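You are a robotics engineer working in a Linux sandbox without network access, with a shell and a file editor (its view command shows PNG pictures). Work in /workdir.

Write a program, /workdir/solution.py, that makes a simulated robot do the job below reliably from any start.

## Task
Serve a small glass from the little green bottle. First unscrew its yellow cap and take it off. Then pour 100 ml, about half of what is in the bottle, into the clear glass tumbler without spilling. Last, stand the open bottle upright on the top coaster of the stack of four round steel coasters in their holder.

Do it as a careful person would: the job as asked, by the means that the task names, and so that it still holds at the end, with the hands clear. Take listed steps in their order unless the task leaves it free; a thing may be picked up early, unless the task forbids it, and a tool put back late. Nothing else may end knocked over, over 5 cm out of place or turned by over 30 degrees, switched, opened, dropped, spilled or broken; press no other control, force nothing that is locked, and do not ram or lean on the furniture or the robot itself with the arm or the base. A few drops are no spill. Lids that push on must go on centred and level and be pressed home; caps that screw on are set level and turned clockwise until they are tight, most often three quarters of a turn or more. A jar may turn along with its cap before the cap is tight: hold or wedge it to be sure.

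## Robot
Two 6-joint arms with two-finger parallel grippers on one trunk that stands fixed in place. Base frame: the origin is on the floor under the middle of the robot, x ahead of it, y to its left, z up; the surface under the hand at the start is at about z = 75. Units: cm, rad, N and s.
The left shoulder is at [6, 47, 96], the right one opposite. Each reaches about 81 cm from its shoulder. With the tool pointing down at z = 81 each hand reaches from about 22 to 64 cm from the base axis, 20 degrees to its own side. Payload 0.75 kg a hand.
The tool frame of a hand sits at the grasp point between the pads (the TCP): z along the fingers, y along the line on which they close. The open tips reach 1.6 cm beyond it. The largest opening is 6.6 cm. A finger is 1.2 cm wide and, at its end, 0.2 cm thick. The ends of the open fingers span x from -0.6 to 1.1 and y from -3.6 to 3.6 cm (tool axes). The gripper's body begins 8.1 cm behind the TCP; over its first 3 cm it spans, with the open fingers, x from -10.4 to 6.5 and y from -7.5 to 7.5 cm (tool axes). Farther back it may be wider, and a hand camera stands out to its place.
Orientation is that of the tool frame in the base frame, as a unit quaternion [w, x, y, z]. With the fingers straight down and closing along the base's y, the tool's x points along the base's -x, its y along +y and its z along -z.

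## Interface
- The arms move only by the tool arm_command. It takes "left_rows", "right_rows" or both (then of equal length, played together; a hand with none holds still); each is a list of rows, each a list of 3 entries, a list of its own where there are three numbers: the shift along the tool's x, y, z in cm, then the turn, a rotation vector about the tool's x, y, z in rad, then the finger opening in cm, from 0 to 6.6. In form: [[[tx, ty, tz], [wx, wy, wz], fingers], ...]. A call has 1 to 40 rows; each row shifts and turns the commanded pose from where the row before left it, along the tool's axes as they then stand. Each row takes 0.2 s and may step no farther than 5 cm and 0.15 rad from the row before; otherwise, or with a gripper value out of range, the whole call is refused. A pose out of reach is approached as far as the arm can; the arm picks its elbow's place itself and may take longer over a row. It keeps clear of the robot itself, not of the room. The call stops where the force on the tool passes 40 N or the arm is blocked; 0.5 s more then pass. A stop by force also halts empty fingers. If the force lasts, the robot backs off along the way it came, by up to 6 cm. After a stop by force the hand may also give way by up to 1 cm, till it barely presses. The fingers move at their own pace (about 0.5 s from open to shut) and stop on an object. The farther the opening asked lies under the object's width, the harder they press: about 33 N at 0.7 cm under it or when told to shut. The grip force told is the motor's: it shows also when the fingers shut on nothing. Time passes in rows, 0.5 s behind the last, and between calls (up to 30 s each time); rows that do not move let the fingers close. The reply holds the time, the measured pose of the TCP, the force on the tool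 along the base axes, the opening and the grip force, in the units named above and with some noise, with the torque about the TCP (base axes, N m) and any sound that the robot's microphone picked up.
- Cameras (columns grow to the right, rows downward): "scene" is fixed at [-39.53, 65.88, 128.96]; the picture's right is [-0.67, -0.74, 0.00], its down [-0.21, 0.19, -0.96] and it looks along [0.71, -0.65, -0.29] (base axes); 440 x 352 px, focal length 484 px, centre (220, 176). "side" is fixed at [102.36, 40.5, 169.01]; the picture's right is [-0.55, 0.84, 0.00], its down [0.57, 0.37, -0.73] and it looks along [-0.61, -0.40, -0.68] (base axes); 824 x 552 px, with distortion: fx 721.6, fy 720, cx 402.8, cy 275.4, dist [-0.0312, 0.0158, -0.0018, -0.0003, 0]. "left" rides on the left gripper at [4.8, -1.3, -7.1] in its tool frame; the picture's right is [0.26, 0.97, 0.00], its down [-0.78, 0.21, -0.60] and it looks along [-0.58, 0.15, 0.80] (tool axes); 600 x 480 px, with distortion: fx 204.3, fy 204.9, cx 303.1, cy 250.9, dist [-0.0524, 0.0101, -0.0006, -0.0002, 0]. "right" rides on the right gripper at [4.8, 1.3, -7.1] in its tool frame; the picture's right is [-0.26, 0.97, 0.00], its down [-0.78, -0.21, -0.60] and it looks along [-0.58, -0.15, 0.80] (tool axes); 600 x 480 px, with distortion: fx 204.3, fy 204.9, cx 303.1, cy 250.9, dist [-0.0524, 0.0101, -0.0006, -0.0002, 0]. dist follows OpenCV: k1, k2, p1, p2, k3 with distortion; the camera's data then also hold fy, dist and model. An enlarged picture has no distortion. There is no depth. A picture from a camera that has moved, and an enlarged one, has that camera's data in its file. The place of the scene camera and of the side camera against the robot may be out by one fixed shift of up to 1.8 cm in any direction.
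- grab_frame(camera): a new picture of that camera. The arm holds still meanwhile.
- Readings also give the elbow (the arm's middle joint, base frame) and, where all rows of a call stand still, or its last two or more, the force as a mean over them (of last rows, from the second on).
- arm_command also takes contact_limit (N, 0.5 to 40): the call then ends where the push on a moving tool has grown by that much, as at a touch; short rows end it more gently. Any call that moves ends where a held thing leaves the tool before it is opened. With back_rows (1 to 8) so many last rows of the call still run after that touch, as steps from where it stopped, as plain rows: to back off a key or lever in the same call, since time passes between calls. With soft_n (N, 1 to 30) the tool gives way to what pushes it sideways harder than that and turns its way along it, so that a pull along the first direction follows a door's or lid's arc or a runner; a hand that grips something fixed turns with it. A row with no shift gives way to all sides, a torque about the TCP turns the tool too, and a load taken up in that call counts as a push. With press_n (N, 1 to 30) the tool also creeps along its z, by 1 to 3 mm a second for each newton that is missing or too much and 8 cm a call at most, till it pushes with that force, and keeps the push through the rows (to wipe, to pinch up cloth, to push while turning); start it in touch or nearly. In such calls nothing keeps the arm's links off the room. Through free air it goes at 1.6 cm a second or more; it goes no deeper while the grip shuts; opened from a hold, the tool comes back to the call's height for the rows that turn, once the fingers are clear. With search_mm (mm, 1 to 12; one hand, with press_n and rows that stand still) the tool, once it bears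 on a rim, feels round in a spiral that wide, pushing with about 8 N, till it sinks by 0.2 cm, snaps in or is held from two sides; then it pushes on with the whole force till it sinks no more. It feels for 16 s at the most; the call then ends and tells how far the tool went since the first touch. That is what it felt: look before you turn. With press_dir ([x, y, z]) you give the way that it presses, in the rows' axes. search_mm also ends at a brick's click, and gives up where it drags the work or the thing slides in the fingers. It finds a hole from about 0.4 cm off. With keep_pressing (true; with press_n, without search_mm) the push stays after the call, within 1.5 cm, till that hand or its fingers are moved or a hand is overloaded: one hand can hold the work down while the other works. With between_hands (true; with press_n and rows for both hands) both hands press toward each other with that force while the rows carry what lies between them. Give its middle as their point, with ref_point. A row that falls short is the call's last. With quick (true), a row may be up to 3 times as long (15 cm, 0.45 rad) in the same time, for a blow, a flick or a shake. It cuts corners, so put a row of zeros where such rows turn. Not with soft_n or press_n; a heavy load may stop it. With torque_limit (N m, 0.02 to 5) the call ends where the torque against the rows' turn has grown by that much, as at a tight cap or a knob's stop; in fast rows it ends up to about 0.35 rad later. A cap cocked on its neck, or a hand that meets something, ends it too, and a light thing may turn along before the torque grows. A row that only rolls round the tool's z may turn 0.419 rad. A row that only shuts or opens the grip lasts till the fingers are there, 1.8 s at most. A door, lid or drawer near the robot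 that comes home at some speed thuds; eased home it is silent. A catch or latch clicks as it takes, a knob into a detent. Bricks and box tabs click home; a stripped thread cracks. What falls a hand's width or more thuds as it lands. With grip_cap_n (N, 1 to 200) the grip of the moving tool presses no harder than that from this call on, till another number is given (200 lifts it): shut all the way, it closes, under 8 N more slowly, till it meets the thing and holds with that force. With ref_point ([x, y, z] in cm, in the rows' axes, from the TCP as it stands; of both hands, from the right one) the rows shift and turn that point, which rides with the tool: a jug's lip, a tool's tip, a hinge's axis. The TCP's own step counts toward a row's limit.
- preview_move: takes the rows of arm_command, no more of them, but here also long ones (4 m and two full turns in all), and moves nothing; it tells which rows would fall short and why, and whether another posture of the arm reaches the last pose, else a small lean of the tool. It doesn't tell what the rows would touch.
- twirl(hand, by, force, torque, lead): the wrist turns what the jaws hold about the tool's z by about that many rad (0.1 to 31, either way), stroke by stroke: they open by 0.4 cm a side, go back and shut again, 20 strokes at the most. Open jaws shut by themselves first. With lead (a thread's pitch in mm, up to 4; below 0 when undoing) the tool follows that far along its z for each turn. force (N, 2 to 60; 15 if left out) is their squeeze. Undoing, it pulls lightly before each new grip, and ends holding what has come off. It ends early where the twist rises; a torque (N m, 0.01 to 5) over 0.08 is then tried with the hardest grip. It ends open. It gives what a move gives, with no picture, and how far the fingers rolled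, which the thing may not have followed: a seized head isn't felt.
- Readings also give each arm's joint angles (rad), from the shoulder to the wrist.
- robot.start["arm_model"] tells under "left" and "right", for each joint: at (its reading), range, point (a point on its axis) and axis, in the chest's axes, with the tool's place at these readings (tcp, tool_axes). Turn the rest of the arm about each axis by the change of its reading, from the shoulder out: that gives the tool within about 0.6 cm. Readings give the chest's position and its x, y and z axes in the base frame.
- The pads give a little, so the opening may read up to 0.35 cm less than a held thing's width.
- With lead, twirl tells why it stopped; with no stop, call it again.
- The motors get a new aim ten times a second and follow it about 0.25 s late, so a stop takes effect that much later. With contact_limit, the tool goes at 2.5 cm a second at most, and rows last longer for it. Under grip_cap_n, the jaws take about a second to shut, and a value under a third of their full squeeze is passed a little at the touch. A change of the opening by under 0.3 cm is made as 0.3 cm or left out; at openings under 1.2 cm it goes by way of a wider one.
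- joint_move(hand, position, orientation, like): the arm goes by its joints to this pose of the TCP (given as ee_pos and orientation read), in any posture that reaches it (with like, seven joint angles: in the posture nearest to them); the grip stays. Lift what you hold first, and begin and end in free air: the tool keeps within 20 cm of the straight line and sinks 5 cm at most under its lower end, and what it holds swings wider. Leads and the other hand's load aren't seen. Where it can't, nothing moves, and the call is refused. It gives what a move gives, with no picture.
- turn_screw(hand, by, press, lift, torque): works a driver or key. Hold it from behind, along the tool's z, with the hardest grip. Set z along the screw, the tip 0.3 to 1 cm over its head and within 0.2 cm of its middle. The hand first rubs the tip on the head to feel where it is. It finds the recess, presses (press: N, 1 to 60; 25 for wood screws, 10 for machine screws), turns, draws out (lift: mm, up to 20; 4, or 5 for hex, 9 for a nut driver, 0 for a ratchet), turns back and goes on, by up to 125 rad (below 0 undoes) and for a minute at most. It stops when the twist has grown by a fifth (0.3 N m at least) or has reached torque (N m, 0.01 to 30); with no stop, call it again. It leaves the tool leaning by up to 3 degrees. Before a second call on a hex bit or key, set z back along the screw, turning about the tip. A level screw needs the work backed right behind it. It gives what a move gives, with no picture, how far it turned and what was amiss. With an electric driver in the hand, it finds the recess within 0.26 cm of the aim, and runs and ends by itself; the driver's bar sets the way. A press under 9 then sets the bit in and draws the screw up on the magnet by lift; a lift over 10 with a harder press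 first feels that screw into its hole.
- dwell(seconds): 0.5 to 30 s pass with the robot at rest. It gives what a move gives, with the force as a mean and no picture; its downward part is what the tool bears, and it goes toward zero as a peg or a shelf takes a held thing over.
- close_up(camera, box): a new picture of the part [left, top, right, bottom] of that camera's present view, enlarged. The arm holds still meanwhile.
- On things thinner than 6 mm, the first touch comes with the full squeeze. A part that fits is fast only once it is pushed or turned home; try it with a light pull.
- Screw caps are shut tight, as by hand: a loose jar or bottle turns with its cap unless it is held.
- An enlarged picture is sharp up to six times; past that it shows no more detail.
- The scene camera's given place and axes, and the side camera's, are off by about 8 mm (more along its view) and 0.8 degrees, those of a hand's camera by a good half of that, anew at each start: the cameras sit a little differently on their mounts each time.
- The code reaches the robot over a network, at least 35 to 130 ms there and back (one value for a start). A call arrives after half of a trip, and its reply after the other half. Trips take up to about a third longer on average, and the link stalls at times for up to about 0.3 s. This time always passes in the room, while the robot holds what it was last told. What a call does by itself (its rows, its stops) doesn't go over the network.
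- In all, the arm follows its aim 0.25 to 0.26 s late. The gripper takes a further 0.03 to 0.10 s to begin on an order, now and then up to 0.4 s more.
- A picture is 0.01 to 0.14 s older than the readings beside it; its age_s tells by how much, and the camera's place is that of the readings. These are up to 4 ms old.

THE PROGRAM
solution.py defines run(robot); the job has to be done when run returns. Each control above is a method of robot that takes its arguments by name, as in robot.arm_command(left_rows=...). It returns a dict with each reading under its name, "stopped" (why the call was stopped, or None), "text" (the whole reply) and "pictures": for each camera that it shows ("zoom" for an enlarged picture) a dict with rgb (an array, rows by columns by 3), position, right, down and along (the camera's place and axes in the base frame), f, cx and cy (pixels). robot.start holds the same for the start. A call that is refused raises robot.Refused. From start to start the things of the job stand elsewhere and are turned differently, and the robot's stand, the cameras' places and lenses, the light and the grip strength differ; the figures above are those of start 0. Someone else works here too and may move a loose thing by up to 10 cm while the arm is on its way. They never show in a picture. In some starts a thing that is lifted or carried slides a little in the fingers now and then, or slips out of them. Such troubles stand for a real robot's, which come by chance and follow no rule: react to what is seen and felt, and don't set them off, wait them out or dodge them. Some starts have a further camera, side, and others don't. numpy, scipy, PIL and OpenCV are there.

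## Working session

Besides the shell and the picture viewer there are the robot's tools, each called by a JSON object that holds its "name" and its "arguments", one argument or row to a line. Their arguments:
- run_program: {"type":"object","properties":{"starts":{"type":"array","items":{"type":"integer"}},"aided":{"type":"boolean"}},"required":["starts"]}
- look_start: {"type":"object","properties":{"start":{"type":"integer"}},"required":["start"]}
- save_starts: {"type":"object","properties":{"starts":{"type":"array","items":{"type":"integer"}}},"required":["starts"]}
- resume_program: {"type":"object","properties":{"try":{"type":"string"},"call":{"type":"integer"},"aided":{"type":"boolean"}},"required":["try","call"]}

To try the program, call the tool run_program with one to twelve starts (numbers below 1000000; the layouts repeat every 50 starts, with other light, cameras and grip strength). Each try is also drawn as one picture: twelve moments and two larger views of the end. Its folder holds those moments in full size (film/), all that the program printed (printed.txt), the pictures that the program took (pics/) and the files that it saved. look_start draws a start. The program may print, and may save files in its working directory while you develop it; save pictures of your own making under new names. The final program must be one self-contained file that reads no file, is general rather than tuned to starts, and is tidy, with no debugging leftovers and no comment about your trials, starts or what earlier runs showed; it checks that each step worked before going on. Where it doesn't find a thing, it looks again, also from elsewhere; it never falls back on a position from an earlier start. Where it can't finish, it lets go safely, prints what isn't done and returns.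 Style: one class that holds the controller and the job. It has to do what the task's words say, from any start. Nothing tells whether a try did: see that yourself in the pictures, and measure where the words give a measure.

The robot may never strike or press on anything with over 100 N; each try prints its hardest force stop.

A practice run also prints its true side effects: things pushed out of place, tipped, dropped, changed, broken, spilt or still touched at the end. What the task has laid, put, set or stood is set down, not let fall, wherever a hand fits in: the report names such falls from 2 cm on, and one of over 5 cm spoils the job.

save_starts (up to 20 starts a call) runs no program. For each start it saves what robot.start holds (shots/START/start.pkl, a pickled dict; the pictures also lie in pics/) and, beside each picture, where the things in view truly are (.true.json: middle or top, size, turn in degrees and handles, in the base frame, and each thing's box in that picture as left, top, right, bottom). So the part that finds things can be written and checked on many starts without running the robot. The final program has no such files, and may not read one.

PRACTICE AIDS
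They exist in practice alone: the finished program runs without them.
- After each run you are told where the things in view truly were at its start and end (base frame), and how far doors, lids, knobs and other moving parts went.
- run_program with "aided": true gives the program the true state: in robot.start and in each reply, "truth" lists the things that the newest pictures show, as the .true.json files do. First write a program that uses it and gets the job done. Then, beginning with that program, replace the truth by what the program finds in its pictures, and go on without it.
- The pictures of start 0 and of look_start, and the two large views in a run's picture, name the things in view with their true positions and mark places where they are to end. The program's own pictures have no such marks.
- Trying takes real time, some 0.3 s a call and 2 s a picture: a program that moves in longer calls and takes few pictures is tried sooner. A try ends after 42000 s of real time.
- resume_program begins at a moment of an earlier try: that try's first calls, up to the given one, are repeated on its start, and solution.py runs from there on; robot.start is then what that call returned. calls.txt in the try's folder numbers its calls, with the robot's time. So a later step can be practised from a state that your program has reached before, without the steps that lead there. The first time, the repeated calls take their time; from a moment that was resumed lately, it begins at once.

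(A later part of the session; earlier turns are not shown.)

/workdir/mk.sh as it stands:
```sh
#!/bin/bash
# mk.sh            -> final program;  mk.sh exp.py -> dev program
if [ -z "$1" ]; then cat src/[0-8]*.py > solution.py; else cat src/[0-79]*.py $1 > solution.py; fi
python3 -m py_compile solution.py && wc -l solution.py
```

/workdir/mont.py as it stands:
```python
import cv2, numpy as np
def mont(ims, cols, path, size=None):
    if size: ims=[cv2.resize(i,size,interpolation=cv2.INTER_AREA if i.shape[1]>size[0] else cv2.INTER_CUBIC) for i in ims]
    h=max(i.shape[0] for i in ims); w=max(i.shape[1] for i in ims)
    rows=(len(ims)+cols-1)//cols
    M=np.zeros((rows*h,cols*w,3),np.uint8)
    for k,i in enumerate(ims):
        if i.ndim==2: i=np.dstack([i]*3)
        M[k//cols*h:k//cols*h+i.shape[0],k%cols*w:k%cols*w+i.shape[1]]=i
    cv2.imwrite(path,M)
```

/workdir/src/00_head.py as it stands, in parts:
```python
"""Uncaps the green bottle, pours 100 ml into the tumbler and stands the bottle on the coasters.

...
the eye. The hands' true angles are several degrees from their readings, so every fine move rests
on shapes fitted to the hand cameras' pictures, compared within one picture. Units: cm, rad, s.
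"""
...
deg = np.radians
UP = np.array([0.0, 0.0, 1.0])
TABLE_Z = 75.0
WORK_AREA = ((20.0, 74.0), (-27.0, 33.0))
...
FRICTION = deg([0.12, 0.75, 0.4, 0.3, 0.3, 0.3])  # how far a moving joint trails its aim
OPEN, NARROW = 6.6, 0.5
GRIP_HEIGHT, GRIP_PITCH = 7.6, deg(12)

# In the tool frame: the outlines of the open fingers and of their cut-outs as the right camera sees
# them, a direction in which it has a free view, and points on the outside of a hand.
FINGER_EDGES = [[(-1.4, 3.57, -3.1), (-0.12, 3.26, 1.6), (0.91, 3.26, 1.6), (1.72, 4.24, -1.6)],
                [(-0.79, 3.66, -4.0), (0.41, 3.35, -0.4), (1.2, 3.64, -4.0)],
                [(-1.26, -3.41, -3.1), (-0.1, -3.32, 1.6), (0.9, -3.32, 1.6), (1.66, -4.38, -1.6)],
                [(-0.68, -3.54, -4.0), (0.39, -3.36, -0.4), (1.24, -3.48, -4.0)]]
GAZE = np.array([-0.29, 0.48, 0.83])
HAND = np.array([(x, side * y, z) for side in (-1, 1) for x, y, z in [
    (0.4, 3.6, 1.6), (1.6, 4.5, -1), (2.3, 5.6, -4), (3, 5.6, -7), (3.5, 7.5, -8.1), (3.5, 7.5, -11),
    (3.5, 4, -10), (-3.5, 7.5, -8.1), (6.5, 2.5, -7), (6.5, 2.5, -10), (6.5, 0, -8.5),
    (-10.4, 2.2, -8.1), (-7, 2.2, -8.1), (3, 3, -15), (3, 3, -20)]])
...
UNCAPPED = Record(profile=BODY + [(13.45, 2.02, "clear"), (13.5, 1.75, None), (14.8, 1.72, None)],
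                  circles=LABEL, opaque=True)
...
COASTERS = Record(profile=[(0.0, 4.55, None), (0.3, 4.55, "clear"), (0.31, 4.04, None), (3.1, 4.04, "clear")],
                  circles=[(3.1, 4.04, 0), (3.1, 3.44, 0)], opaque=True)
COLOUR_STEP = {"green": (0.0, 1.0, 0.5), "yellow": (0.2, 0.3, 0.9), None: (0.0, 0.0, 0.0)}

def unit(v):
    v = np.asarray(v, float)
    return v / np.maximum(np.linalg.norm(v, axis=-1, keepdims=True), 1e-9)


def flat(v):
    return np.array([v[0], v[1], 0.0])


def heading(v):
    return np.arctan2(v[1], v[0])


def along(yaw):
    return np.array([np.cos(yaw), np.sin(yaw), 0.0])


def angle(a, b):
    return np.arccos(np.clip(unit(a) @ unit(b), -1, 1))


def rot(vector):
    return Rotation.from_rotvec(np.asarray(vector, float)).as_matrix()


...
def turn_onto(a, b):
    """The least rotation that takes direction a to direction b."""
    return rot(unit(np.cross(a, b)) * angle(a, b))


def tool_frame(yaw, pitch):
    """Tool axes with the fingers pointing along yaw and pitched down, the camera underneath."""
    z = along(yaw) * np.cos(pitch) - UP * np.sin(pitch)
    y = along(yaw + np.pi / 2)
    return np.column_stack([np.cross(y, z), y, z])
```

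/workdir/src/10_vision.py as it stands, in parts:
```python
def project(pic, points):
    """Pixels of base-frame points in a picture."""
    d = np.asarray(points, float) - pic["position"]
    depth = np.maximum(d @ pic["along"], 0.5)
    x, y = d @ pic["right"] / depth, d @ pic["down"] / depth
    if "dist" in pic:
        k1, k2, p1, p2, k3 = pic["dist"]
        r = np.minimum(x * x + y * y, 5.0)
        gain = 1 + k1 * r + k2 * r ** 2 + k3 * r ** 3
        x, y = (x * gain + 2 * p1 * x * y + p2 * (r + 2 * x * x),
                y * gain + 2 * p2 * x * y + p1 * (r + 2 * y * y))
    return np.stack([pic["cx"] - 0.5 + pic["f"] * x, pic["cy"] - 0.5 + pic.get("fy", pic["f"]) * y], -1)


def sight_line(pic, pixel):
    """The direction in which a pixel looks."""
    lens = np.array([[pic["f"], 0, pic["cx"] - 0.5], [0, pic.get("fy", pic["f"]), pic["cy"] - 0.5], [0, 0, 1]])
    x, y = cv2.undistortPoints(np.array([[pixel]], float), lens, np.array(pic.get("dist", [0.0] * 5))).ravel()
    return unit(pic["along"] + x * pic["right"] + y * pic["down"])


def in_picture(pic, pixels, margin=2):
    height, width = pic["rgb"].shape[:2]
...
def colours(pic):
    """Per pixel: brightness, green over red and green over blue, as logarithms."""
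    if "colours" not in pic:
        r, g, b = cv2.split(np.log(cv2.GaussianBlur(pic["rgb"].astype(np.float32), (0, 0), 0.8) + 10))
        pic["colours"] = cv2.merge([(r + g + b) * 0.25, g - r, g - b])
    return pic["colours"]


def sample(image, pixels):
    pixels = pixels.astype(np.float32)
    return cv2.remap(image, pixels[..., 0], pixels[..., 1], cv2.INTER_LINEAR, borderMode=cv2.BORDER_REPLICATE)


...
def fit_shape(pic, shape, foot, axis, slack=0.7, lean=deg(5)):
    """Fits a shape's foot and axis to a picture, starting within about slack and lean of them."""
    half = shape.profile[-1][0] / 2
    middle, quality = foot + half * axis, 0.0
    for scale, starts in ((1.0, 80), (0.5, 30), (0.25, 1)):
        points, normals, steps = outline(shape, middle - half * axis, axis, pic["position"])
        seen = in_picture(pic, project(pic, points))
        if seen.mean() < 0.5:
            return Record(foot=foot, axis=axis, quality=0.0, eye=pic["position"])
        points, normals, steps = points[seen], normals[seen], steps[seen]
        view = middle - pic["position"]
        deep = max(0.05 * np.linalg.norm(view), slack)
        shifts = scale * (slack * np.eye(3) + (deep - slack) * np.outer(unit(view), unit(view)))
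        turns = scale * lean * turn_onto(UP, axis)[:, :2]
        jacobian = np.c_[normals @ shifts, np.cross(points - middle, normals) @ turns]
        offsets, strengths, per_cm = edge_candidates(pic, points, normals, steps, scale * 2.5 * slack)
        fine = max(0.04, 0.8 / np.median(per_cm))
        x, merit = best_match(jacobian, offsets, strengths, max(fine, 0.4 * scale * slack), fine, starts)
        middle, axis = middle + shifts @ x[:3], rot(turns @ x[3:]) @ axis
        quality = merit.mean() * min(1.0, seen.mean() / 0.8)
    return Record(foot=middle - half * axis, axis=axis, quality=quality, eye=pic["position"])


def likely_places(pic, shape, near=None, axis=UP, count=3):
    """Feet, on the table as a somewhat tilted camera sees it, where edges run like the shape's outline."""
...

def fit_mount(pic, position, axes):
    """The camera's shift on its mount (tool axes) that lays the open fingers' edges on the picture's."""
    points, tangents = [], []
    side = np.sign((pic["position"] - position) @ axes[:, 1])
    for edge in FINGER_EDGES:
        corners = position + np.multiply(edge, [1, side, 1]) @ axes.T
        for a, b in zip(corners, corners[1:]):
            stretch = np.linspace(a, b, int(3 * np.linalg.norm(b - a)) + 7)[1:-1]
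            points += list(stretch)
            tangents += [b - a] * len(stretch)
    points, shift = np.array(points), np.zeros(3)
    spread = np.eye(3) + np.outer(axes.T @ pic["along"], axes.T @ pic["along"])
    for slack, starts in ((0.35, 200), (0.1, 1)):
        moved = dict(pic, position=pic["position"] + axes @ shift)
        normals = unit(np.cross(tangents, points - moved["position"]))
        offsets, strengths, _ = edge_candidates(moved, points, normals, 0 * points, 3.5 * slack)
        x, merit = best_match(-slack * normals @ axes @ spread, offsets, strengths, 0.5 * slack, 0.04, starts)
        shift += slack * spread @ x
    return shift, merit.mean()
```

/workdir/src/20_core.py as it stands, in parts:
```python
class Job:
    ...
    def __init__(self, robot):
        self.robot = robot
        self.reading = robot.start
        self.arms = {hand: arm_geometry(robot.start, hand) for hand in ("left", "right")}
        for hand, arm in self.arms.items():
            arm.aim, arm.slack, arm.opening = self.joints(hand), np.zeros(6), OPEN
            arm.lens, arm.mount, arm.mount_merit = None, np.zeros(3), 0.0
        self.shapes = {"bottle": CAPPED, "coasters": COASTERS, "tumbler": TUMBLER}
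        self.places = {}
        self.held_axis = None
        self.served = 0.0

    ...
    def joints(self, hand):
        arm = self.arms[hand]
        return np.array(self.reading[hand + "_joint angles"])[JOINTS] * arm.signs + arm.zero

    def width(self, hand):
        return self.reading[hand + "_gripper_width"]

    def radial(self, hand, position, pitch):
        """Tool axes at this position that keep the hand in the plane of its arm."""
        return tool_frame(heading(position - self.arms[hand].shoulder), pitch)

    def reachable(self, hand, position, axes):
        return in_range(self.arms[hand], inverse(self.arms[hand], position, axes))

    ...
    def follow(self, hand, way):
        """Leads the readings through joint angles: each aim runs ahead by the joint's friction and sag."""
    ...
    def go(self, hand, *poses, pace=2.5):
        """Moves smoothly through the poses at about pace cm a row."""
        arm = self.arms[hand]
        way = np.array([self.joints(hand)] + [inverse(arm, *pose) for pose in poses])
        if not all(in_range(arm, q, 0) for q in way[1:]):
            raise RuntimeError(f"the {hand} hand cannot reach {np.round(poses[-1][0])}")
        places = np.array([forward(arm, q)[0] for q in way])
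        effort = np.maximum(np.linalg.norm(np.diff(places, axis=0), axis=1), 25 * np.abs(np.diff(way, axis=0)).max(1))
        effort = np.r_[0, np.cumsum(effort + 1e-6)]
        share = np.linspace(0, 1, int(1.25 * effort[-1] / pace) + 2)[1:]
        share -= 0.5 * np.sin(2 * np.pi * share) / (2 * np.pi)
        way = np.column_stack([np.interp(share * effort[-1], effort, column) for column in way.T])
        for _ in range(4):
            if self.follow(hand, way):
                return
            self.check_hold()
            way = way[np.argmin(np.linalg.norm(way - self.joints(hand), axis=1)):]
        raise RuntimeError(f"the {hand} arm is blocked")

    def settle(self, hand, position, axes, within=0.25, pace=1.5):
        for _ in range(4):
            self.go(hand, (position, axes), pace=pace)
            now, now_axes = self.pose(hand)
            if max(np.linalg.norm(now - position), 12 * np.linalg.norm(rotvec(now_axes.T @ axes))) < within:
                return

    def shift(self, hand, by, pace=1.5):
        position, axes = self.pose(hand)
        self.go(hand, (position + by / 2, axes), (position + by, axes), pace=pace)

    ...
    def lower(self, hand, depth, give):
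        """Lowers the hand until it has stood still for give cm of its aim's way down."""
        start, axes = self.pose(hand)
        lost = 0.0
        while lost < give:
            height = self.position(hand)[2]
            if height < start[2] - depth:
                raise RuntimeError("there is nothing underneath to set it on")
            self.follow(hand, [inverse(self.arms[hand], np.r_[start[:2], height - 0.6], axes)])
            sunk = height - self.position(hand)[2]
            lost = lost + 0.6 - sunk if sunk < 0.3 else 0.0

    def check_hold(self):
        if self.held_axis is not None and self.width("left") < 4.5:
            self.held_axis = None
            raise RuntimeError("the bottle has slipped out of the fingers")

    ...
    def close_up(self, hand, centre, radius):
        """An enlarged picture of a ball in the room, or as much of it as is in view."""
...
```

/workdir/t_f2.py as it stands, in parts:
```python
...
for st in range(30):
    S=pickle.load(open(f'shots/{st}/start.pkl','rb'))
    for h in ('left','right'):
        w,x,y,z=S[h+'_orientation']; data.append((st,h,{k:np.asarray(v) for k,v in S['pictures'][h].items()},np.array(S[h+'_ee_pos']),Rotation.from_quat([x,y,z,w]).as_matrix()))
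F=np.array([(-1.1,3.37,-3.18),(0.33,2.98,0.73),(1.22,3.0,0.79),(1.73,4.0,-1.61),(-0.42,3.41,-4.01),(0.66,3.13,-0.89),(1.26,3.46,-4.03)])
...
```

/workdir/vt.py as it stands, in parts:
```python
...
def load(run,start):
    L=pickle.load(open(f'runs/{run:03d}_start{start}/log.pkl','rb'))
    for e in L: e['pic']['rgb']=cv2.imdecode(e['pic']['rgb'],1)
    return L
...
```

```bash
cd /workdir; cat > t_mm.py <<'E'
from vt import *
src=open('src/10_vision.py').read()
for cfg in ("((0.35, 200), (0.1, 1))","((0.45, 300), (0.1, 1))","((0.45, 300), (0.2, 30), (0.1, 1))"):
  exec(src.replace("((0.35, 200), (0.1, 1))",cfg)); R=[]; t=time.time()
  for st in range(30):
    S=pickle.load(open(f'shots/{st}/start.pkl','rb'))
    for h in ('left','right'):
        w,x,y,z=S[h+'_orientation']; sh,m=fit_mount({k:np.asarray(v) for k,v in S['pictures'][h].items()},np.array(S[h+'_ee_pos']),Rotation.from_quat([x,y,z,w]).as_matrix()); R.append(np.r_[sh*[1,1 if h=='right' else -1,1],m])
  R=np.array(R); i=np.argsort(R[:,3])[:3]; print(cfg,time.time()-t,i,R[i].ravel())
E
python3 t_mm.py
```

```text
((0.35, 200), (0.1, 1)) 4.415910482406616 [49 41 23] [ 0.99  0.26 -0.47  0.33  0.48  0.25  0.07  0.63  0.31 -0.08 -0.12  0.65]
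((0.45, 300), (0.1, 1)) 6.119396209716797 [41 49 23] [ 0.48  0.25  0.08  0.63  1.08  0.25  0.03  0.65  0.31 -0.08 -0.12  0.65]
((0.45, 300), (0.2, 30), (0.1, 1)) 6.996132135391235 [41 49 23] [ 0.48  0.25  0.07  0.63  1.09  0.25  0.03  0.65  0.31 -0.08 -0.12  0.66]
```

```bash
cd /workdir; sed -i 's/((0.35, 200), (0.1, 1))/((0.45, 300), (0.1, 1))/' src/10_vision.py; python3 - <<'E'
s=open('src/00_head.py').read()
s=s.replace('''OPEN, NARROW = 6.6, 0.5
GRIP_HEIGHT, GRIP_PITCH = 7.6, deg(12)
''','''OPEN, NARROW = 6.6, 0.5
GRIP_HEIGHT, GRIP_PITCH = 7.6, deg(12)  # of the left hand on the bottle
CAP_HEIGHT, CAP_ROLL = 15.3, 2.85  # of the right hand on the cap
TOP_DOWN_REACH = 54.0

REST = {"left": np.array([28.0, 18.0, 108.0]), "right": np.array([28.0, -20.0, 108.0])}
LOOKOUTS = [("left", REST["left"]), ("right", REST["right"]), ("right", (46, -26, 108)),
            ("left", (42, 25, 110)), ("right", (36, -15, 112)), ("right", (56, -24, 110))]
WATCH_FROM = {"tumbler": (25, [275, 260, 290, 245]), "coasters": (35, [240, 255, 225, 270])}  # elevation, azimuths
LEAST_QUALITY = 0.38
''')
s=s.replace('''COLOUR_STEP =''','''GLASS_FLOOR, GLASS_RIM = 1.2, 9.1
GLASS_RADII = (3.25, 3.65)  # inside, at the floor and at the rim
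COLOUR_STEP =''')
s=s.replace('''def tool_frame(yaw, pitch):
    """Tool axes with the fingers pointing along yaw and pitched down, the camera underneath."""
    z = along(yaw) * np.cos(pitch) - UP * np.sin(pitch)
    y = along(yaw + np.pi / 2)
    return np.column_stack([np.cross(y, z), y, z])
''','''def distance(a, b):
    """Distance over the table, heights aside."""
    return np.linalg.norm(np.subtract(a, b)[..., :2], axis=-1)


def tool_frame(yaw, pitch, roll=0.0):
    """Tool axes with the fingers pointing along yaw and pitched down; unrolled, the camera is underneath."""
    z = along(yaw) * np.cos(pitch) - UP * np.sin(pitch)
    y = along(yaw + np.pi / 2)
    return np.column_stack([np.cross(y, z), y, z]) @ rot(UP * roll)


def facing(look):
    """Tool axes with the fingers pointing along a direction."""
    return tool_frame(heading(look), -np.arcsin(unit(look)[2]))
''')
s=s.replace('''def flat(v):
    return np.array([v[0], v[1], 0.0])
''','''def at_height(point, z):
    return np.array([point[0], point[1], z], float)
''')
open('src/00_head.py','w').write(s)

s=open('src/10_vision.py').read()
s=s.replace('''def sight_line(pic, pixel):
    """The direction in which a pixel looks."""
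    lens = np.array([[pic["f"], 0, pic["cx"] - 0.5], [0, pic.get("fy", pic["f"]), pic["cy"] - 0.5], [0, 0, 1]])
    x, y = cv2.undistortPoints(np.array([[pixel]], float), lens, np.array(pic.get("dist", [0.0] * 5))).ravel()
    return unit(pic["along"] + x * pic["right"] + y * pic["down"])


''','')
s=s.replace(', quality=0.0, eye=pic["position"])',', quality=0.0)').replace(', quality=quality, eye=pic["position"])',', quality=quality)')
s=s.replace('''def fit_mount(''','''def find_shape(pics, shape, near=None, axis=UP):
    """The good fits of a shape in these pictures, the best first."""
    guesses = [(score, foot, pic) for pic in pics for score, foot in likely_places(pic, shape, near, axis)]
    guesses.sort(key=lambda guess: -guess[0])
    fits = [fit_shape(pic, shape, foot, axis, 0.8) for _, foot, pic in guesses[:8]]
    return sorted((fit for fit in fits if fit.quality > LEAST_QUALITY), key=lambda fit: -fit.quality)


def juice_volume(pic, glass):
    """Millilitres in the fitted tumbler, from the height up to which juice hides its far wall."""
    side = unit(np.cross(glass.axis, glass.foot - pic["position"]))
    turns = np.linspace(-1.0, 1.0, 31)
    outward = np.outer(np.cos(turns), np.cross(side, glass.axis)) + np.outer(np.sin(turns), side)
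    heights = np.arange(GLASS_FLOOR, GLASS_RIM, 0.02)
    radii = np.interp(heights, (GLASS_FLOOR, GLASS_RIM), GLASS_RADII)
    wall = glass.foot + np.outer(heights, glass.axis) + outward[:, None] * radii[:, None]
    juice = sample(colours(pic), project(pic, wall))[..., 2] > 1.1
    level = int(np.median(np.cumsum(juice - 0.5, axis=1).argmax(1)))
    return 0.02 * np.pi * (radii[:level] ** 2).sum()


def fit_mount(''')
open('src/10_vision.py','w').write(s)

s=open('src/20_core.py').read()
s=s.replace('''    def radial(self, hand, position, pitch):
        """Tool axes at this position that keep the hand in the plane of its arm."""
        return tool_frame(heading(position - self.arms[hand].shoulder), pitch)
''','''    def bearing(self, hand, position):
        """The yaw that keeps a hand at this position in the plane of its arm."""
        return heading(position - self.arms[hand].shoulder)

    def radial(self, hand, position, pitch, roll=0.0):
        return position, tool_frame(self.bearing(hand, position), pitch, roll)
''')
s=s.replace('''        for _ in range(4):
            if self.follow(hand, way):
                return
            self.check_hold()
            way =''','''        for _ in range(4):
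            arrived = self.follow(hand, way)
            self.check_hold()
            if arrived:
                return
            way =''')
s=s.replace('''np.r_[start[:2], height - 0.6]''','at_height(start, height - 0.6)')
s=s.replace('''        self.held_axis = None
        self.served''','''        self.held_axis = None  # in the left tool frame, while the bottle is held
        self.served''')
open('src/20_core.py','w').write(s)
E
cat > src/30_job.py <<'E'
    def standing(self, hand, name, pics, near=None):
        """The fits of a thing that stand upright on the table, each with its place once it is levelled."""
        position = self.position(hand)
        fits = find_shape(pics, self.shapes[name], near)
        for fit in fits:
            fit.place = position + turn_onto(fit.axis, UP) @ (fit.foot - position)
        return [fit for fit in fits if abs(fit.place[2] - TABLE_Z) < 2.5 and angle(fit.axis, UP) < deg(10)]

    def sight(self, hand, name):
        """Looks closely at where a thing stood; gives its fit, or None."""
        place, half = self.places[name], self.shapes[name].profile[-1][0] / 2
        fits = self.standing(hand, name, [self.close_up(hand, place + half * UP, half + 7)], place)
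        if fits:
            self.places[name] = at_height(fits[0].place, TABLE_Z)
        return fits[0] if fits else None

    def expect(self, hand, name):
        fit = self.sight(hand, name)
        if fit is None:
            raise RuntimeError(f"the {hand} hand does not see the {name} where expected")
        return fit

    def survey(self):
        """Looks from one lookout after another until two of them agree on each thing's place."""
        holding = self.held_axis is not None
        seen = {name: [] for name in self.shapes if not (holding and name == "bottle")}
        middle = at_height(np.mean(WORK_AREA, axis=1), TABLE_Z + 5)
        for hand, position in LOOKOUTS:
            if holding and hand == "left":
                continue
            self.arms[hand].opening = NARROW
            self.go(hand, (np.array(position, float), facing(middle - position - 8 * UP)), pace=3.5)
            pics = [self.close_up(hand, middle + (x, y, 0), 17) for x, y in product((-10, 10), (-11, 11))]
            for name in list(seen):
                fits = self.standing(hand, name, pics)
                pairs = [pair for pair in product(fits, seen[name]) if distance(pair[0].place, pair[1].place) < 4.5]
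                seen[name] += fits
                if pairs:
                    one, other = max(pairs, key=lambda pair: pair[0].quality + pair[1].quality)
                    self.places[name] = at_height((one.place + other.place) / 2, TABLE_Z)
                    del seen[name]
            if not seen:
                return
        raise RuntimeError("cannot find the " + " or the ".join(seen))

    def watch(self, name):
        """Brings the right camera to a place from which it sees a thing well; gives the thing's fit."""
        elevation, azimuths = WATCH_FROM[name]
        self.arms["right"].opening = NARROW
        for azimuth in azimuths:
            back = along(deg(azimuth)) * np.cos(deg(elevation)) + UP * np.sin(deg(elevation))
            axes = facing(-back) @ turn_onto(GAZE, UP)
            eye = self.places[name] + 7 * UP + 2.5 * along(deg(azimuth - 90)) + 27 * back
            position = eye - axes @ self.arms["right"].lens["position"]
            if self.reachable("right", position, axes) and self.reachable("right", position + 6 * UP, axes):
                self.go("right", (position + 6 * UP, axes), (position, axes), pace=3.5)
                fit = self.sight("right", name)
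                if fit:
                    return fit
        raise RuntimeError(f"the right hand does not see the {name} where expected")

    def compare(self, name, thing):
        """Fits the held bottle beside a thing, and corrects the hold and the thing's place by what is seen."""
        position, axes = self.pose("left")
        level, axis = turn_onto(thing.axis, UP), axes @ self.held_axis
        foot = thing.foot + level.T @ (position - GRIP_HEIGHT * axis - self.places[name])
        pic = self.close_up("right", foot + GRIP_HEIGHT * level.T @ axis, 12)
        fits = find_shape([pic], self.shapes["bottle"], foot, level.T @ axis)
        if not fits:
            raise RuntimeError("the right hand does not see the bottle")
        axis = level @ fits[0].axis
        self.held_axis = axes.T @ axis
        self.places[name] = position - GRIP_HEIGHT * axis - level @ (fits[0].foot - thing.foot)

    def refit(self, name, fit):
        """Fits a thing anew where the right camera has just seen it."""
        pic = self.close_up("right", fit.foot + 4 * fit.axis, 9)
        fit = fit_shape(pic, self.shapes[name], fit.foot, fit.axis, 0.3, deg(1.5))
        if fit.quality < 0.7 * LEAST_QUALITY:
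            raise RuntimeError(f"the right hand has lost sight of the {name}")
        return fit

    # ---- Planning

    def clearance(self, poses, names, points=HAND):
        """The least gap between points that ride on a hand and the named things, up to 3 cm."""
        points = np.vstack([position + points @ axes.T for position, axes in poses])
        gaps = [3.0]
        for name in names:
            heights, radii = np.array([row[:2] for row in self.shapes[name].profile]).T
            place = self.places[name]
            gaps += list(np.maximum(distance(points, place) - radii.max(), points[:, 2] - place[2] - heights[-1] - 0.5))
        return min(gaps)

    def side_grip(self, place, run_up):
        """The merit and yaw of the best way for the left hand to hold the bottle at a place."""
        grip, options = place + GRIP_HEIGHT * UP, [(-np.inf, 0.0)]
        for turn in deg(np.arange(-50, 51, 5)):
            yaw = self.bearing("left", place) + turn
            axes = tool_frame(yaw, GRIP_PITCH)
            poses = [(grip - back * axes[:, 2], axes) for back in np.linspace(0, run_up, 4)]
            if all(self.reachable("left", *pose) for pose in poses):
                options.append((self.clearance(poses, ("tumbler", "coasters")) - 2 * abs(turn), yaw))
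        return max(options)

    def work_spot(self):
        """A free place among the things where one hand can hold the bottle and the other reach its cap."""
        bottle, tumbler, coasters = (self.places[name] for name in ("bottle", "tumbler", "coasters"))
        centre = (bottle + tumbler + coasters) / 3
        spots = [bottle] + [centre + (x, y, 0) for x, y in product(np.arange(-20, 21, 1.5), repeat=2)]
        spots = [spot for spot in spots if distance(spot, self.arms["right"].shoulder) < TOP_DOWN_REACH
                 and distance(spot, tumbler) > 12 and distance(spot, coasters) > 10]
        spots.sort(key=lambda spot: distance(spot, centre) * (spot is not bottle))
        if not spots:
            raise RuntimeError("there is no free place to open the bottle")
        return max(spots[:15], key=lambda spot: self.side_grip(spot, 0)[0] - 0.3 * distance(spot, centre) * (spot is not bottle))

    def holding(self, position, tilt=0.0, yaw=None):
        """The left hand's pose that has the bottle upright, or tipped to the hand's left."""
        yaw = self.bearing("left", position) if yaw is None else yaw
        return position, tool_frame(yaw, np.arcsin(-self.held_axis[2]), -heading(-self.held_axis) - tilt)

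    def pouring(self, tilt):
        """The left hand's pose that has the bottle's lip over the tumbler, as near its middle as the arm reaches."""
        rim = self.places["tumbler"] + GLASS_RIM * UP
        height = np.interp(tilt, deg([0, 35, 60]), [10.5, 6.0, 3.8])
        yaw = self.bearing("left", rim) - np.arcsin(7.5 / distance(rim, self.arms["left"].shoulder))
        for ahead in np.arange(1.1, -0.8, -0.2):
            pose = self.holding(rim + height * UP - 7.5 * along(yaw + np.pi / 2) + ahead * along(yaw), tilt)
            if self.reachable("left", *pose):
                return pose
        raise RuntimeError("the tumbler is out of reach")

    # ---- Steps

    def take_bottle(self):
        """Grips the bottle from the side, looking again after each stretch of the way in."""
        self.arms["left"].opening = OPEN
        place = self.places["bottle"]
        above = place + 21 * UP - 12 * along(self.bearing("left", place))
        self.go("left", self.radial("left", above, deg(45)), pace=3.5)
        self.expect("left", "bottle")
        for name in ("tumbler", "coasters"):
            self.sight("left", name)
        place = self.places["bottle"]
        merit, yaw = self.side_grip(place, 9)
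        if merit < -2:
            raise RuntimeError("there is no room to grip the bottle")
        axes = tool_frame(yaw, GRIP_PITCH)
        start = place + GRIP_HEIGHT * UP - 9 * axes[:, 2]
        above = start + 12 * UP
        self.go("left", self.radial("left", above, GRIP_PITCH), (above, axes), (start, axes))
        for back in (5.5, 3.0, -0.3):
            fit = self.expect("left", "bottle")
            grip = fit.place + GRIP_HEIGHT * UP
            if np.linalg.norm(np.cross(grip - self.position("left"), axes[:, 2])) > back / 2 + 1:
                raise RuntimeError("the bottle is not in front of the fingers")
            self.settle("left", grip - back * axes[:, 2], turn_onto(UP, fit.axis) @ axes)
        self.fingers("left", 4.0, 4)
        if not 4.6 < self.width("left") < 5.9:
            raise RuntimeError("the fingers have missed the bottle")
        self.held_axis = self.pose("left")[1].T @ UP

    def carry(self, goal, yaw=None):
        """Takes the upright bottle to a place for the hand, no higher than it takes to clear the other things."""
        position, axes = self.pose("left")
        yaws = np.linspace(heading(axes[:, 2]), self.bearing("left", goal) if yaw is None else yaw, 9)
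        load = np.vstack([HAND] + [2.8 * along(turn)[[2, 0, 1]] - height * self.held_axis
                                   for turn in np.arange(0, 6, 0.8) for height in (GRIP_HEIGHT, 0)])
        for lift in (3, 7, 13):
            height = max(goal[2], TABLE_Z + GRIP_HEIGHT + lift)
            way = [self.holding(at_height(point, height), yaw=yaw) for point, yaw in zip(np.linspace(position, goal, 9), yaws)]
            if self.clearance(way, ("tumbler", "coasters"), load) > 2:
                break
        if position[2] < height - 1:
            self.settle("left", *way[0], within=1.2, pace=2)
        self.go("left", *way[1:], self.holding(goal, yaw=yaws[-1]), pace=2)

    def stand_at(self, spot):
        """Stands the bottle on the table and keeps hold of it."""
        if distance(self.position("left"), spot) > 2 or self.position("left")[2] > TABLE_Z + GRIP_HEIGHT + 1.5:
            self.carry(spot + (GRIP_HEIGHT + 1.5) * UP, self.side_grip(spot, 0)[1])
            self.lower("left", 4, 1.2)
        self.places["bottle"] = at_height(self.position("left"), TABLE_Z)

    def grip_cap(self):
        """Lines the right hand up with the bottle's axis from above and shuts it on the cap."""
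        self.arms["right"].opening = 5.6
        position, axes = self.radial("right", self.places["bottle"] + (CAP_HEIGHT + 7) * UP, np.pi / 2, CAP_ROLL)
        self.go("right", (position, axes), pace=4)
        for height in (3.2, 0.0):
            fit = self.expect("right", "bottle")
            axes = turn_onto(axes[:, 2], -fit.axis) @ axes
            self.settle("right", fit.foot + (CAP_HEIGHT + height) * fit.axis, axes)
        self.fingers("right", 2.8, 4)
        if not 3.5 < self.width("right") < 4.4:
            raise RuntimeError("the fingers have missed the cap")

    def unscrew(self):
        """Turns the cap as far as the wrist goes; tells whether it then lifts off without the bottle."""
        position, axes = self.pose("right")
        self.go("right", (position - 0.3 * axes[:, 2], axes @ rot(-2 * CAP_ROLL * UP)), pace=4)
        gap = self.position("right")[2] - self.position("left")[2]
        self.shift("right", 3 * UP)
        if self.width("right") > 3.4 and self.position("right")[2] - self.position("left")[2] > gap + 1.5:
            return True
        self.shift("right", -2 * UP)
        self.fingers("right", 5.2)
        self.shift("right", 6 * UP)
        return False

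    def uncap(self):
        self.stand_at(self.work_spot())
        for _ in range(4):
            self.grip_cap()
            if self.unscrew():
                self.shapes["bottle"] = UNCAPPED
                return self.put_cap_down()
        raise RuntimeError("the cap does not come off")

    def put_cap_down(self):
        """Takes the bottle aside and lays the cap where it stood."""
        spot = self.places["bottle"]
        self.shift("right", 7 * UP, pace=2.5)
        self.carry(spot + (GRIP_HEIGHT + 5) * UP - 15 * along(self.bearing("left", spot)))
        self.places["bottle"] = self.position("left") - GRIP_HEIGHT * UP
        low = max((self.radial("right", spot + 2 * UP, np.pi / 2, roll) for roll in np.linspace(-2.4, 2.4, 13)),
                  key=lambda pose: self.clearance([pose], self.places))
        self.go("right", (self.position("right"), low[1]), (spot + 10 * UP, low[1]), (spot + 3.5 * UP, low[1]), pace=3)
        self.lower("right", 4, 0.6)
        self.fingers("right", 5.6)
        self.go("right", (spot + 8 * UP, low[1]), (spot + 25 * UP, low[1]))

    def pour(self):
        """Tips the bottle over the tumbler by the level that the right camera sees."""
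        glass = self.watch("tumbler")
        self.carry(self.pouring(0)[0])
        for tilt in deg([25, 42]):
            glass = self.refit("tumbler", glass)
            self.compare("tumbler", glass)
            self.settle("left", *self.pouring(tilt), within=0.4)
        self.compare("tumbler", glass)
        self.stream(glass)
        self.go("left", self.pouring(deg(25)), self.pouring(0))

    def stand_on_coasters(self):
        """Sets the bottle on the top coaster, lets go and draws the hand away."""
        top = (COASTERS.profile[-1][0] + GRIP_HEIGHT) * UP
        self.carry(self.places["coasters"] + top + 8 * UP)
        stack = self.watch("coasters")
        for height in (3.0, 1.2):
            self.compare("coasters", stack)
            self.settle("left", *self.holding(self.places["coasters"] + top + height * UP))
        self.compare("coasters", stack)
        self.settle("left", *self.holding(self.places["coasters"] + top + 0.8 * UP))
        self.lower("left", 3, 1.2)
        self.compare("coasters", stack)
        position, axes = self.pose("left")
        if np.linalg.norm(position - top - self.places["coasters"]) > 1 or angle(axes @ self.held_axis, UP) > deg(5):
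            raise RuntimeError("the bottle does not stand square on the coaster")
        self.let_go()

    def let_go(self):
        self.held_axis = None
        self.fingers("left", OPEN)
        position, axes = self.pose("left")
        self.go("left", *((position + up * UP - back * axes[:, 2], axes) for up, back in ((2, 1.5), (7, 3.5), (17, 5))), pace=1.5)
E
cat > src/90_dev.py <<'E'

import pickle, time, traceback
np.set_printoptions(suppress=True, linewidth=250, precision=2)
class Dev(Job):
    """dev only"""
    def __init__(self, robot):
        self.log = []; self.truth = {}; self.wall = time.time(); self.tag = ''; self.out = open('notes.txt', 'w')
        self.note(robot.start)
        super().__init__(robot)
    def note(self, r):
        for t in r.get('truth', []):
            if t['name'] != 'steel coaster': self.truth[t['name']] = t
    def true(self, name):
        t = self.truth.get({'bottle': 'smoothie bottle', 'coasters': 'coaster holder'}.get(name, name))
        return np.r_[t['centre'][:2], t['foot_top_z'][0]] if t else np.full(3, np.nan)
    def call(self, name, **k):
        r = super().call(name, **k); self.note(r)
        if r.get('stopped') or 'short' in r['text']: self.say('STOP', name, r['stopped'], r['text'][:200].replace('\n', ' '), r.get('left_force'), r.get('right_force'))
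        if 'sound' in r: self.say('SOUND', r['sound'])
        return r
    def picture(self, hand, box=None):
        pic = super().picture(hand, box)
        self.log.append(dict(pic=dict(pic, rgb=cv2.imencode('.png', pic['rgb'])[1]), hand=hand, box=box, tag=self.tag, t=self.reading['t'], truth=dict(self.truth),
                             pose={h: self.pose(h) for h in self.arms}, q={h: self.joints(h) for h in self.arms}, places=dict(self.places), held=self.held_axis))
        return pic
    def say(self, *a):
        print(f"[{self.reading['t']:.1f} w{time.time()-self.wall:.0f} p{len(self.log)}]", *a, file=self.out, flush=True)
    def bottle(self):
        t = self.truth.get('smoothie bottle'); return f"B{t['centre']} tilt {t['tilt']}" if t else ''
    def save(self): pickle.dump(self.log, open('log.pkl', 'wb'))
    def survey(self):
        self.tag = 'survey'; super().survey()
        self.say('survey', *[f"{n} {(self.places[n]-self.true(n))[:2]}" for n in self.places])
    def standing(self, hand, name, pics, near=None):
        fits = super().standing(hand, name, pics, near); self.log[-1].setdefault('fits', []).extend((name, f) for f in fits[:1])
        self.say(' see', hand[0], name, *[f"q{f.quality:.2f} e{f.place-self.true(name)} a{np.degrees(angle(f.axis,UP)):.1f}" for f in fits[:1]], [round(f.quality, 2) for f in fits[1:]])
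        return fits
    def sight(self, hand, name):
        self.tag = name; return super().sight(hand, name)
    def compare(self, name, thing):
        self.tag = 'cmp'; before = self.places[name], self.held_axis; super().compare(name, thing)
        p, R = self.pose('left'); a = R @ self.held_axis; t = self.truth.get('smoothie bottle')
        self.say(' cmp', name, 'dplace', self.places[name] - before[0], f'daxis {np.degrees(angle(before[1], self.held_axis)):.1f} tilt {np.degrees(angle(a, UP)):.1f}', 'mid', p - 0.2 * a - self.places[name],
                 'true', (t['centre'] - self.true(name), t['tilt']) if t else '')
    def refit(self, name, fit):
        self.tag = 'refit'; f = super().refit(name, fit); self.log[-1]['fits'] = [(name, f)]; self.say(' refit', name, f'q{f.quality:.2f}', f.foot - fit.foot, f'{np.degrees(angle(f.axis, fit.axis)):.1f}'); return f
    def fingers(self, hand, opening, rows=3):
        before = self.position(hand); super().fingers(hand, opening, rows)
        self.say(' fingers', hand, opening, self.width(hand), 'at', self.position(hand), 'moved', self.position(hand) - before, self.bottle(), 'lid', self.truth.get('lid', {}).get('centre'))
    def lower(self, hand, depth, give):
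        before = self.position(hand); super().lower(hand, depth, give); self.say(' lower', hand, before, self.position(hand), self.reading[hand + '_force'])
    def side_grip(self, place, run_up):
        r = super().side_grip(place, run_up)
        if run_up: self.say(' side grip', round(r[0], 1), 'turn', round(np.degrees(r[1] - self.bearing('left', place))))
        return r
for _n in 'take_bottle stand_at grip_cap unscrew put_cap_down pour stand_on_coasters let_go watch carry'.split():
    def _wrap(n):
        def f(self, *a, **k):
            r = getattr(Job, n)(self, *a, **k); self.say(n.upper(), r if isinstance(r, bool) else '', 'L', self.position('left'), self.reading['left_force'], 'R', self.position('right'), self.bottle()); return r
        return f
    setattr(Dev, _n, _wrap(_n))
E
cat > exp2.py <<'E'
class Dry(Dev):
    def stream(self, glass):
        for t in (60, 82):
            self.go('left', self.pouring(deg(t))); self.compare('tumbler', glass); self.say('q', self.joints('left'), self.reading['left_force'])
        self.go('left', self.pouring(deg(60)), self.pouring(deg(42)))
def run(robot):
    c=Dry(robot)
    try:
        for h in c.arms: c.picture(h); c.say(h,c.arms[h].mount,round(c.arms[h].mount_merit,2))
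        c.survey(); c.take_bottle(); c.stand_at(c.work_spot()); c.grip_cap(); c.picture('right'); c.fingers('right',5.6); c.shift('right',10*UP)
        c.pour(); c.stand_on_coasters(); c.picture('right')
    except Exception: c.say(traceback.format_exc()); print('FAILED')
    finally: c.save()
E
./mk.sh exp2.py
```

```text
868 solution.py
```

{"name": "run_program", "arguments": {
  "starts": [0,25],
  "aided": true
}}

```text
start 0: the program ran to its end; ended at 91 s after 59 calls; force stops 0; side effects: smoothie bottle is still touched; smoothie bottle/cap does not stay where it was left; picture: runs/011_start0/film.png
truly, at the start (base frame, cm): smoothie bottle middle [49.3, 3.4, 82.4], turned 49.0 degrees; tumbler middle [44.4, -10.3, 79.6], turned 45.0 degrees; steel coaster middle [46.0, 14.0, 77.7], turned -90.0 degrees; lid middle [49.3, 3.4, 89.4], turned 49.0 degrees; paper tissue middle [27.3, 37.5, 87.3], its own corners [[26.3, 39.9, 81.0], [28.1, 34.9, 81.0], [28.4, 34.6, 93.5], [26.4, 40.6, 93.5]], 5% lying open; steel coaster middle [46.0, 14.0, 77.0], turned -90.0 degrees; steel coaster middle [46.0, 14.0, 76.3], turned -90.0 degrees; steel coaster middle [46.0, 14.0, 75.6], turned -90.0 degrees; coaster holder middle [46.0, 14.0, 76.8], turned -90.0 degrees; tissue box middle [27.2, 37.5, 81.4], turned -70.0 degrees; marble paperweight middle [63.5, 21.9, 78.6], turned -80.0 degrees
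truly, at the end (base frame, cm): smoothie bottle middle [38.4, -15.9, 95.5], turned -3.0 degrees; tumbler middle [44.4, -10.3, 79.6], turned 45.0 degrees; steel coaster middle [46.0, 14.0, 77.7], turned -90.0 degrees; lid middle [38.2, -15.9, 102.5], turned -3.0 degrees; steel coaster middle [46.0, 14.0, 77.0], turned -90.0 degrees; steel coaster middle [46.0, 14.0, 76.3], turned -90.0 degrees; steel coaster middle [46.0, 14.0, 75.6], turned -90.0 degrees; coaster holder middle [46.0, 14.0, 76.8], turned -90.0 degrees; near keyboard ctrl key middle [76.3, 1.2, 76.9], slid to -0.0 (shut 0.0, open 0.4); near keyboard fn key middle [78.6, 1.3, 76.9], slid to -0.0 (shut 0.0, open 0.4); near keyboard shift key middle [77.2, 3.2, 76.9], slid to -0.0 (shut 0.0, open 0.4); near keyboard caps key middle [76.7, 5.1, 77.0], slid to -0.0 (shut 0.0, open 0.4); near keyboard alt key middle [81.0, 1.3, 76.9], slid to -0.0 (shut 0.0, open 0.4)
truly, parts that move: near keyboard escape key slides from 0 (shut) to 4 (open) mm: -0 at the start, -0 to -0 on the way, -0 at the end; near keyboard accent key slides from 0 (shut) to 4 (open) mm: -0 at the start, -0 to -0 on the way, -0 at the end; near keyboard tab key slides from 0 (shut) to 4 (open) mm: -0 at the start, -0 to -0 on the way, -0 at the end; near keyboard caps key slides from 0 (shut) to 4 (open) mm: -0 at the start, -0 to -0 on the way, -0 at the end; near keyboard ctrl key slides from 0 (shut) to 4 (open) mm: -0 at the start, -0 to -0 on the way, -0 at the end; near keyboard shift key slides from 0 (shut) to 4 (open) mm: -0 at the start, -0 to -0 on the way, -0 at the end; near keyboard one key slides from 0 (shut) to 4 (open) mm: -0 at the start, -0 to -0 on the way, -0 at the end; near keyboard fn key slides from 0 (shut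) to 4 (open) mm: -0 at the start, -0 to -0 on the way, -0 at the end
FAILED

start 25: the program ran to its end; ended at 74 s after 44 calls; force stops 1, the hardest at 40 N; side effects: smoothie bottle is still touched; smoothie bottle does not stay where it was left; smoothie bottle/cap does not stay where it was left; picture: runs/011_start25/film.png
truly, at the start (base frame, cm): smoothie bottle middle [42.2, -6.5, 82.4], turned -54.0 degrees; tumbler middle [57.4, -10.9, 79.6], turned 151.0 degrees; steel coaster middle [46.0, 14.0, 77.7], turned -90.0 degrees; lid middle [42.2, -6.5, 89.4], turned -54.0 degrees; steel coaster middle [46.0, 14.0, 77.0], turned -90.0 degrees; steel coaster middle [46.0, 14.0, 76.3], turned -90.0 degrees; steel coaster middle [46.0, 14.0, 75.6], turned -90.0 degrees; coaster holder middle [46.0, 14.0, 76.8], turned -90.0 degrees; paper tissue middle [27.3, 37.5, 87.3], its own corners [[26.3, 39.9, 81.0], [28.1, 34.9, 81.0], [28.4, 34.6, 93.5], [26.4, 40.6, 93.5]], 5% lying open; tissue box middle [27.2, 37.5, 81.4], turned -70.0 degrees
truly, at the end (base frame, cm): smoothie bottle middle [51.7, -16.1, 94.2], turned -53.0 degrees; tumbler middle [57.4, -10.9, 79.6], turned 151.0 degrees; steel coaster middle [46.0, 14.0, 77.7], turned -90.0 degrees; lid middle [51.7, -16.0, 101.2], turned -53.0 degrees; near keyboard ctrl key middle [81.6, -4.7, 76.9], slid to -0.0 (shut 0.0, open 0.4); steel coaster middle [46.0, 14.0, 77.0], turned -90.0 degrees; steel coaster middle [46.0, 14.0, 76.3], turned -90.0 degrees; steel coaster middle [46.0, 14.0, 75.6], turned -90.0 degrees; coaster holder middle [46.0, 14.0, 76.8], turned -90.0 degrees; near keyboard fn key middle [83.9, -4.6, 76.9], slid to -0.0 (shut 0.0, open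 0.4); near keyboard shift key middle [82.5, -2.7, 76.9], slid to -0.0 (shut 0.0, open 0.4); near keyboard caps key middle [82.0, -0.8, 77.0], slid to -0.0 (shut 0.0, open 0.4); near keyboard alt key middle [86.3, -4.6, 76.9], slid to -0.0 (shut 0.0, open 0.4); near keyboard tab key middle [81.7, 1.0, 77.0], slid to -0.0 (shut 0.0, open 0.4); near keyboard z key middle [85.6, -2.7, 76.9], slid to -0.0 (shut 0.0, open 0.4); near keyboard accent key middle [81.2, 2.9, 77.1], slid to -0.0 (shut 0.0, open 0.4)
truly, parts that move: near keyboard accent key slides from 0 (shut) to 4 (open) mm: -0 at the start, -0 to -0 on the way, -0 at the end; near keyboard ctrl key slides from 0 (shut) to 4 (open) mm: -0 at the start, -0 to -0 on the way, -0 at the end; near keyboard escape key slides from 0 (shut) to 4 (open) mm: -0 at the start, -0 to -0 on the way, -0 at the end; near keyboard tab key slides from 0 (shut) to 4 (open) mm: -0 at the start, -0 to -0 on the way, -0 at the end; near keyboard caps key slides from 0 (shut) to 4 (open) mm: -0 at the start, -0 to -0 on the way, -0 at the end; near keyboard shift key slides from 0 (shut) to 4 (open) mm: -0 at the start, -0 to -0 on the way, -0 at the end; near keyboard one key slides from 0 (shut) to 4 (open) mm: -0 at the start, -0 to -0 on the way, -0 at the end; near keyboard fn key slides from 0 (shut) to 4 (open) mm: -0 at the start, -0 to -0 on the way, -0 at the end
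FAILED
```

```bash
cd /workdir; cut -c1-210 runs/011_start0/notes.txt; tail -22 runs/011_start25/notes.txt | cut -c1-330
```

```text
[0.0 w1 p1] left [-0.07 -0.23 -0.02] 0.81
[0.0 w2 p2] right [-0.73 -0.19  0.99] 0.74
[3.0 w11 p6]  see l bottle q0.65 e[2.05 0.07 0.01] a5.2 [np.float64(0.65), np.float64(0.61), np.float64(0.59)]
[3.0 w13 p6]  see l coasters q0.85 e[-0.46  1.11 -0.85] a2.0 [np.float64(0.82)]
[3.0 w15 p6]  see l tumbler q0.59 e[ 0.47  1.14 -0.09] a2.8 [np.float64(0.54), np.float64(0.53)]
[13.9 w33 p10]  see r bottle q0.72 e[ 1.07 -1.29  0.24] a4.1 [np.float64(0.68), np.float64(0.67), np.float64(0.61), np.float64(0.41)]
[13.9 w35 p10]  see r coasters q0.59 e[ 1.5  -0.37  0.75] a3.5 [np.float64(0.59)]
[13.9 w38 p10]  see r tumbler q0.57 e[-0.05 -1.47 -0.44] a3.4 [np.float64(0.55)]
[13.9 w38 p10] survey bottle [ 1.56 -0.61] coasters [0.52 0.37] tumbler [ 0.21 -0.16]
[24.8 w50 p11]  see l bottle q0.63 e[ 0.9   1.06 -0.47] a3.1 []
[24.8 w52 p12]  see l tumbler q0.54 e[ 1.19  1.2  -0.15] a2.8 []
[24.8 w53 p13]  see l coasters []
[24.8 w53 p13]  side grip 1.0 turn 35
[33.4 w63 p14]  see l bottle q0.64 e[ 0.92  2.03 -0.83] a2.0 [np.float64(0.41)]
[35.1 w66 p15]  see l bottle q0.62 e[ 0.9   1.88 -0.79] a2.0 [np.float64(0.41), np.float64(0.39)]
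[37.4 w69 p16]  see l bottle q0.60 e[ 0.82  1.71 -0.8 ] a1.5 [np.float64(0.45)]
[42.8 w76 p16]  fingers left 4.0 5.07 at [50.37  4.77 81.69] moved [ 0.   -0.07  0.07] B[49.3, 3.3, 82.4] tilt 0 lid [49.3, 3.3, 89.4]
[42.8 w76 p16] TAKE_BOTTLE  L [50.37  4.77 81.69] [2.3, -2.4, -5.0] R [ 27.97 -20.37 108.3 ] B[49.3, 3.3, 82.4] tilt 0
[49.3 w89 p16] CARRY  L [34.95 -1.81 85.56] [-5.2, 9.1, 5.5] R [ 27.97 -20.37 108.34] B[33.3, -2.8, 86.0] tilt 0
[56.2 w104 p16]  lower left [34.95 -1.81 85.56] [35.08 -2.01 82.  ] [6.1, -10.7, 3.5]
[56.2 w104 p16] STAND_AT  L [35.08 -2.01 82.  ] [6.1, -10.7, 3.5] R [ 27.97 -20.38 108.37] B[33.4, -3.0, 82.4] tilt 0
[63.2 w120 p17]  see r bottle q0.52 e[ 0.04 -0.06  0.11] a2.9 []
[66.1 w127 p18]  see r bottle q0.64 e[0.09 0.01 0.31] a3.2 []
[70.0 w135 p18]  fingers right 2.8 3.88 at [33.24 -3.17 90.57] moved [ 0.11  0.01 -0.01] B[33.3, -2.9, 82.4] tilt 0 lid [33.2, -2.9, 89.4]
[70.0 w135 p18] GRIP_CAP  L [34.99 -1.93 82.01] [3.5, -5.8, 6.1] R [33.24 -3.17 90.57] B[33.3, -2.9, 82.4] tilt 0
[71.4 w139 p19]  fingers right 5.6 5.58 at [33.17 -3.06 90.55] moved [-0.07  0.11 -0.02] B[33.3, -2.9, 82.4] tilt 0 lid [33.3, -2.9, 89.4]
[84.2 w165 p20]  see r tumbler q0.50 e[ 1.35 -0.47  0.48] a3.1 []
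[84.2 w165 p20] WATCH  L [34.99 -1.89 82.  ] [4.0, -4.9, 8.3] R [ 49.42 -26.27  93.15] B[33.3, -2.9, 82.4] tilt 0
[90.9 w179 p20] CARRY  L [ 39.9  -15.13  95.09] [-6.6, 12.0, 1.0] R [ 49.35 -26.33  92.97] B[38.4, -15.9, 95.6] tilt 2
[90.9 w179 p21]  refit tumbler q0.50 [ 0.02 -0.01  0.07] 0.1
[90.9 w181 p22] Traceback (most recent call last):
  File "solution.py", line 866, in run
    c.pour(); c.stand_on_coasters(); c.picture('right')
    ~~~~~~^^
  File "solution.py", line 853, in f
    r = getattr(Job, n)(self, *a, **k); self.say(n.upper(), r if isinstance(r, bool) else '', 'L', self.position('left'), self.reading['left_force'], 'R', self.position('right'), self.bottle()); return r
  File "solution.py", line 767, in pour
    self.compare("tumbler", glass)
    ~~~~~~~~~~~~^^^^^^^^^^^^^^^^^^
  File "solution.py", line 835, in compare
    self.tag = 'cmp'; before = self.places[name], self.held_axis; super().compare(name, thing)
                                                                  ~~~~~~~~~~~~~~~^^^^^^^^^^^^^
  File "solution.py", line 597, in compare
    raise RuntimeError("the right hand does not see the bottle")
RuntimeError: the right hand does not see the bottle

[52.8 w104 p19]  fingers right 5.6 5.6 at [42.49 -6.56 90.14] moved [ 0.02 -0.09 -0.07] B[42.4, -6.5, 82.4] tilt 0 lid [42.4, -6.5, 89.4]
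[65.4 w130 p20]  see r tumbler q0.46 e[ 0.42  0.06 -0.12] a2.9 []
[65.4 w130 p20] WATCH  L [43.22 -6.49 81.72] [-2.6, 2.4, 4.9] R [ 61.29 -28.22  92.84] B[42.4, -6.5, 82.4] tilt 0
[73.2 w146 p20] STOP arm_command stopped in row 16 (left hand): the force on the tool passed its limit at 40 N (the readings are from after the stop); the commanded pose is now the measured one t: 73.2 left_ee_pos: [52.52, -16.14, 95.68] left_orientation: [0.567, 0.365, 0.687, -0.271] left_force: [5.1, -6.6, -1.6] left_moment: [
[74.0 w148 p20] CARRY  L [ 52.42 -16.18  93.46] [4.0, -6.8, 1.3] R [ 61.26 -28.23  92.61] B[51.7, -16.1, 94.2] tilt 0
[74.0 w149 p21]  refit tumbler q0.46 [-0.01  0.24 -0.04] 0.9
[74.0 w150 p22] Traceback (most recent call last):
  File "solution.py", line 866, in run
    c.pour(); c.stand_on_coasters(); c.picture('right')
    ~~~~~~^^
  File "solution.py", line 853, in f
    r = getattr(Job, n)(self, *a, **k); self.say(n.upper(), r if isinstance(r, bool) else '', 'L', self.position('left'), self.reading['left_force'], 'R', self.position('right'), self.bottle()); return r
  File "solution.py", line 767, in pour
    self.compare("tumbler", glass)
    ~~~~~~~~~~~~^^^^^^^^^^^^^^^^^^
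  File "solution.py", line 835, in compare
    self.tag = 'cmp'; before = self.places[name], self.held_axis; super().compare(name, thing)
                                                                  ~~~~~~~~~~~~~~~^^^^^^^^^^^^^
  File "solution.py", line 597, in compare
    raise RuntimeError("the right hand does not see the bottle")
RuntimeError: the right hand does not see the bottle
```

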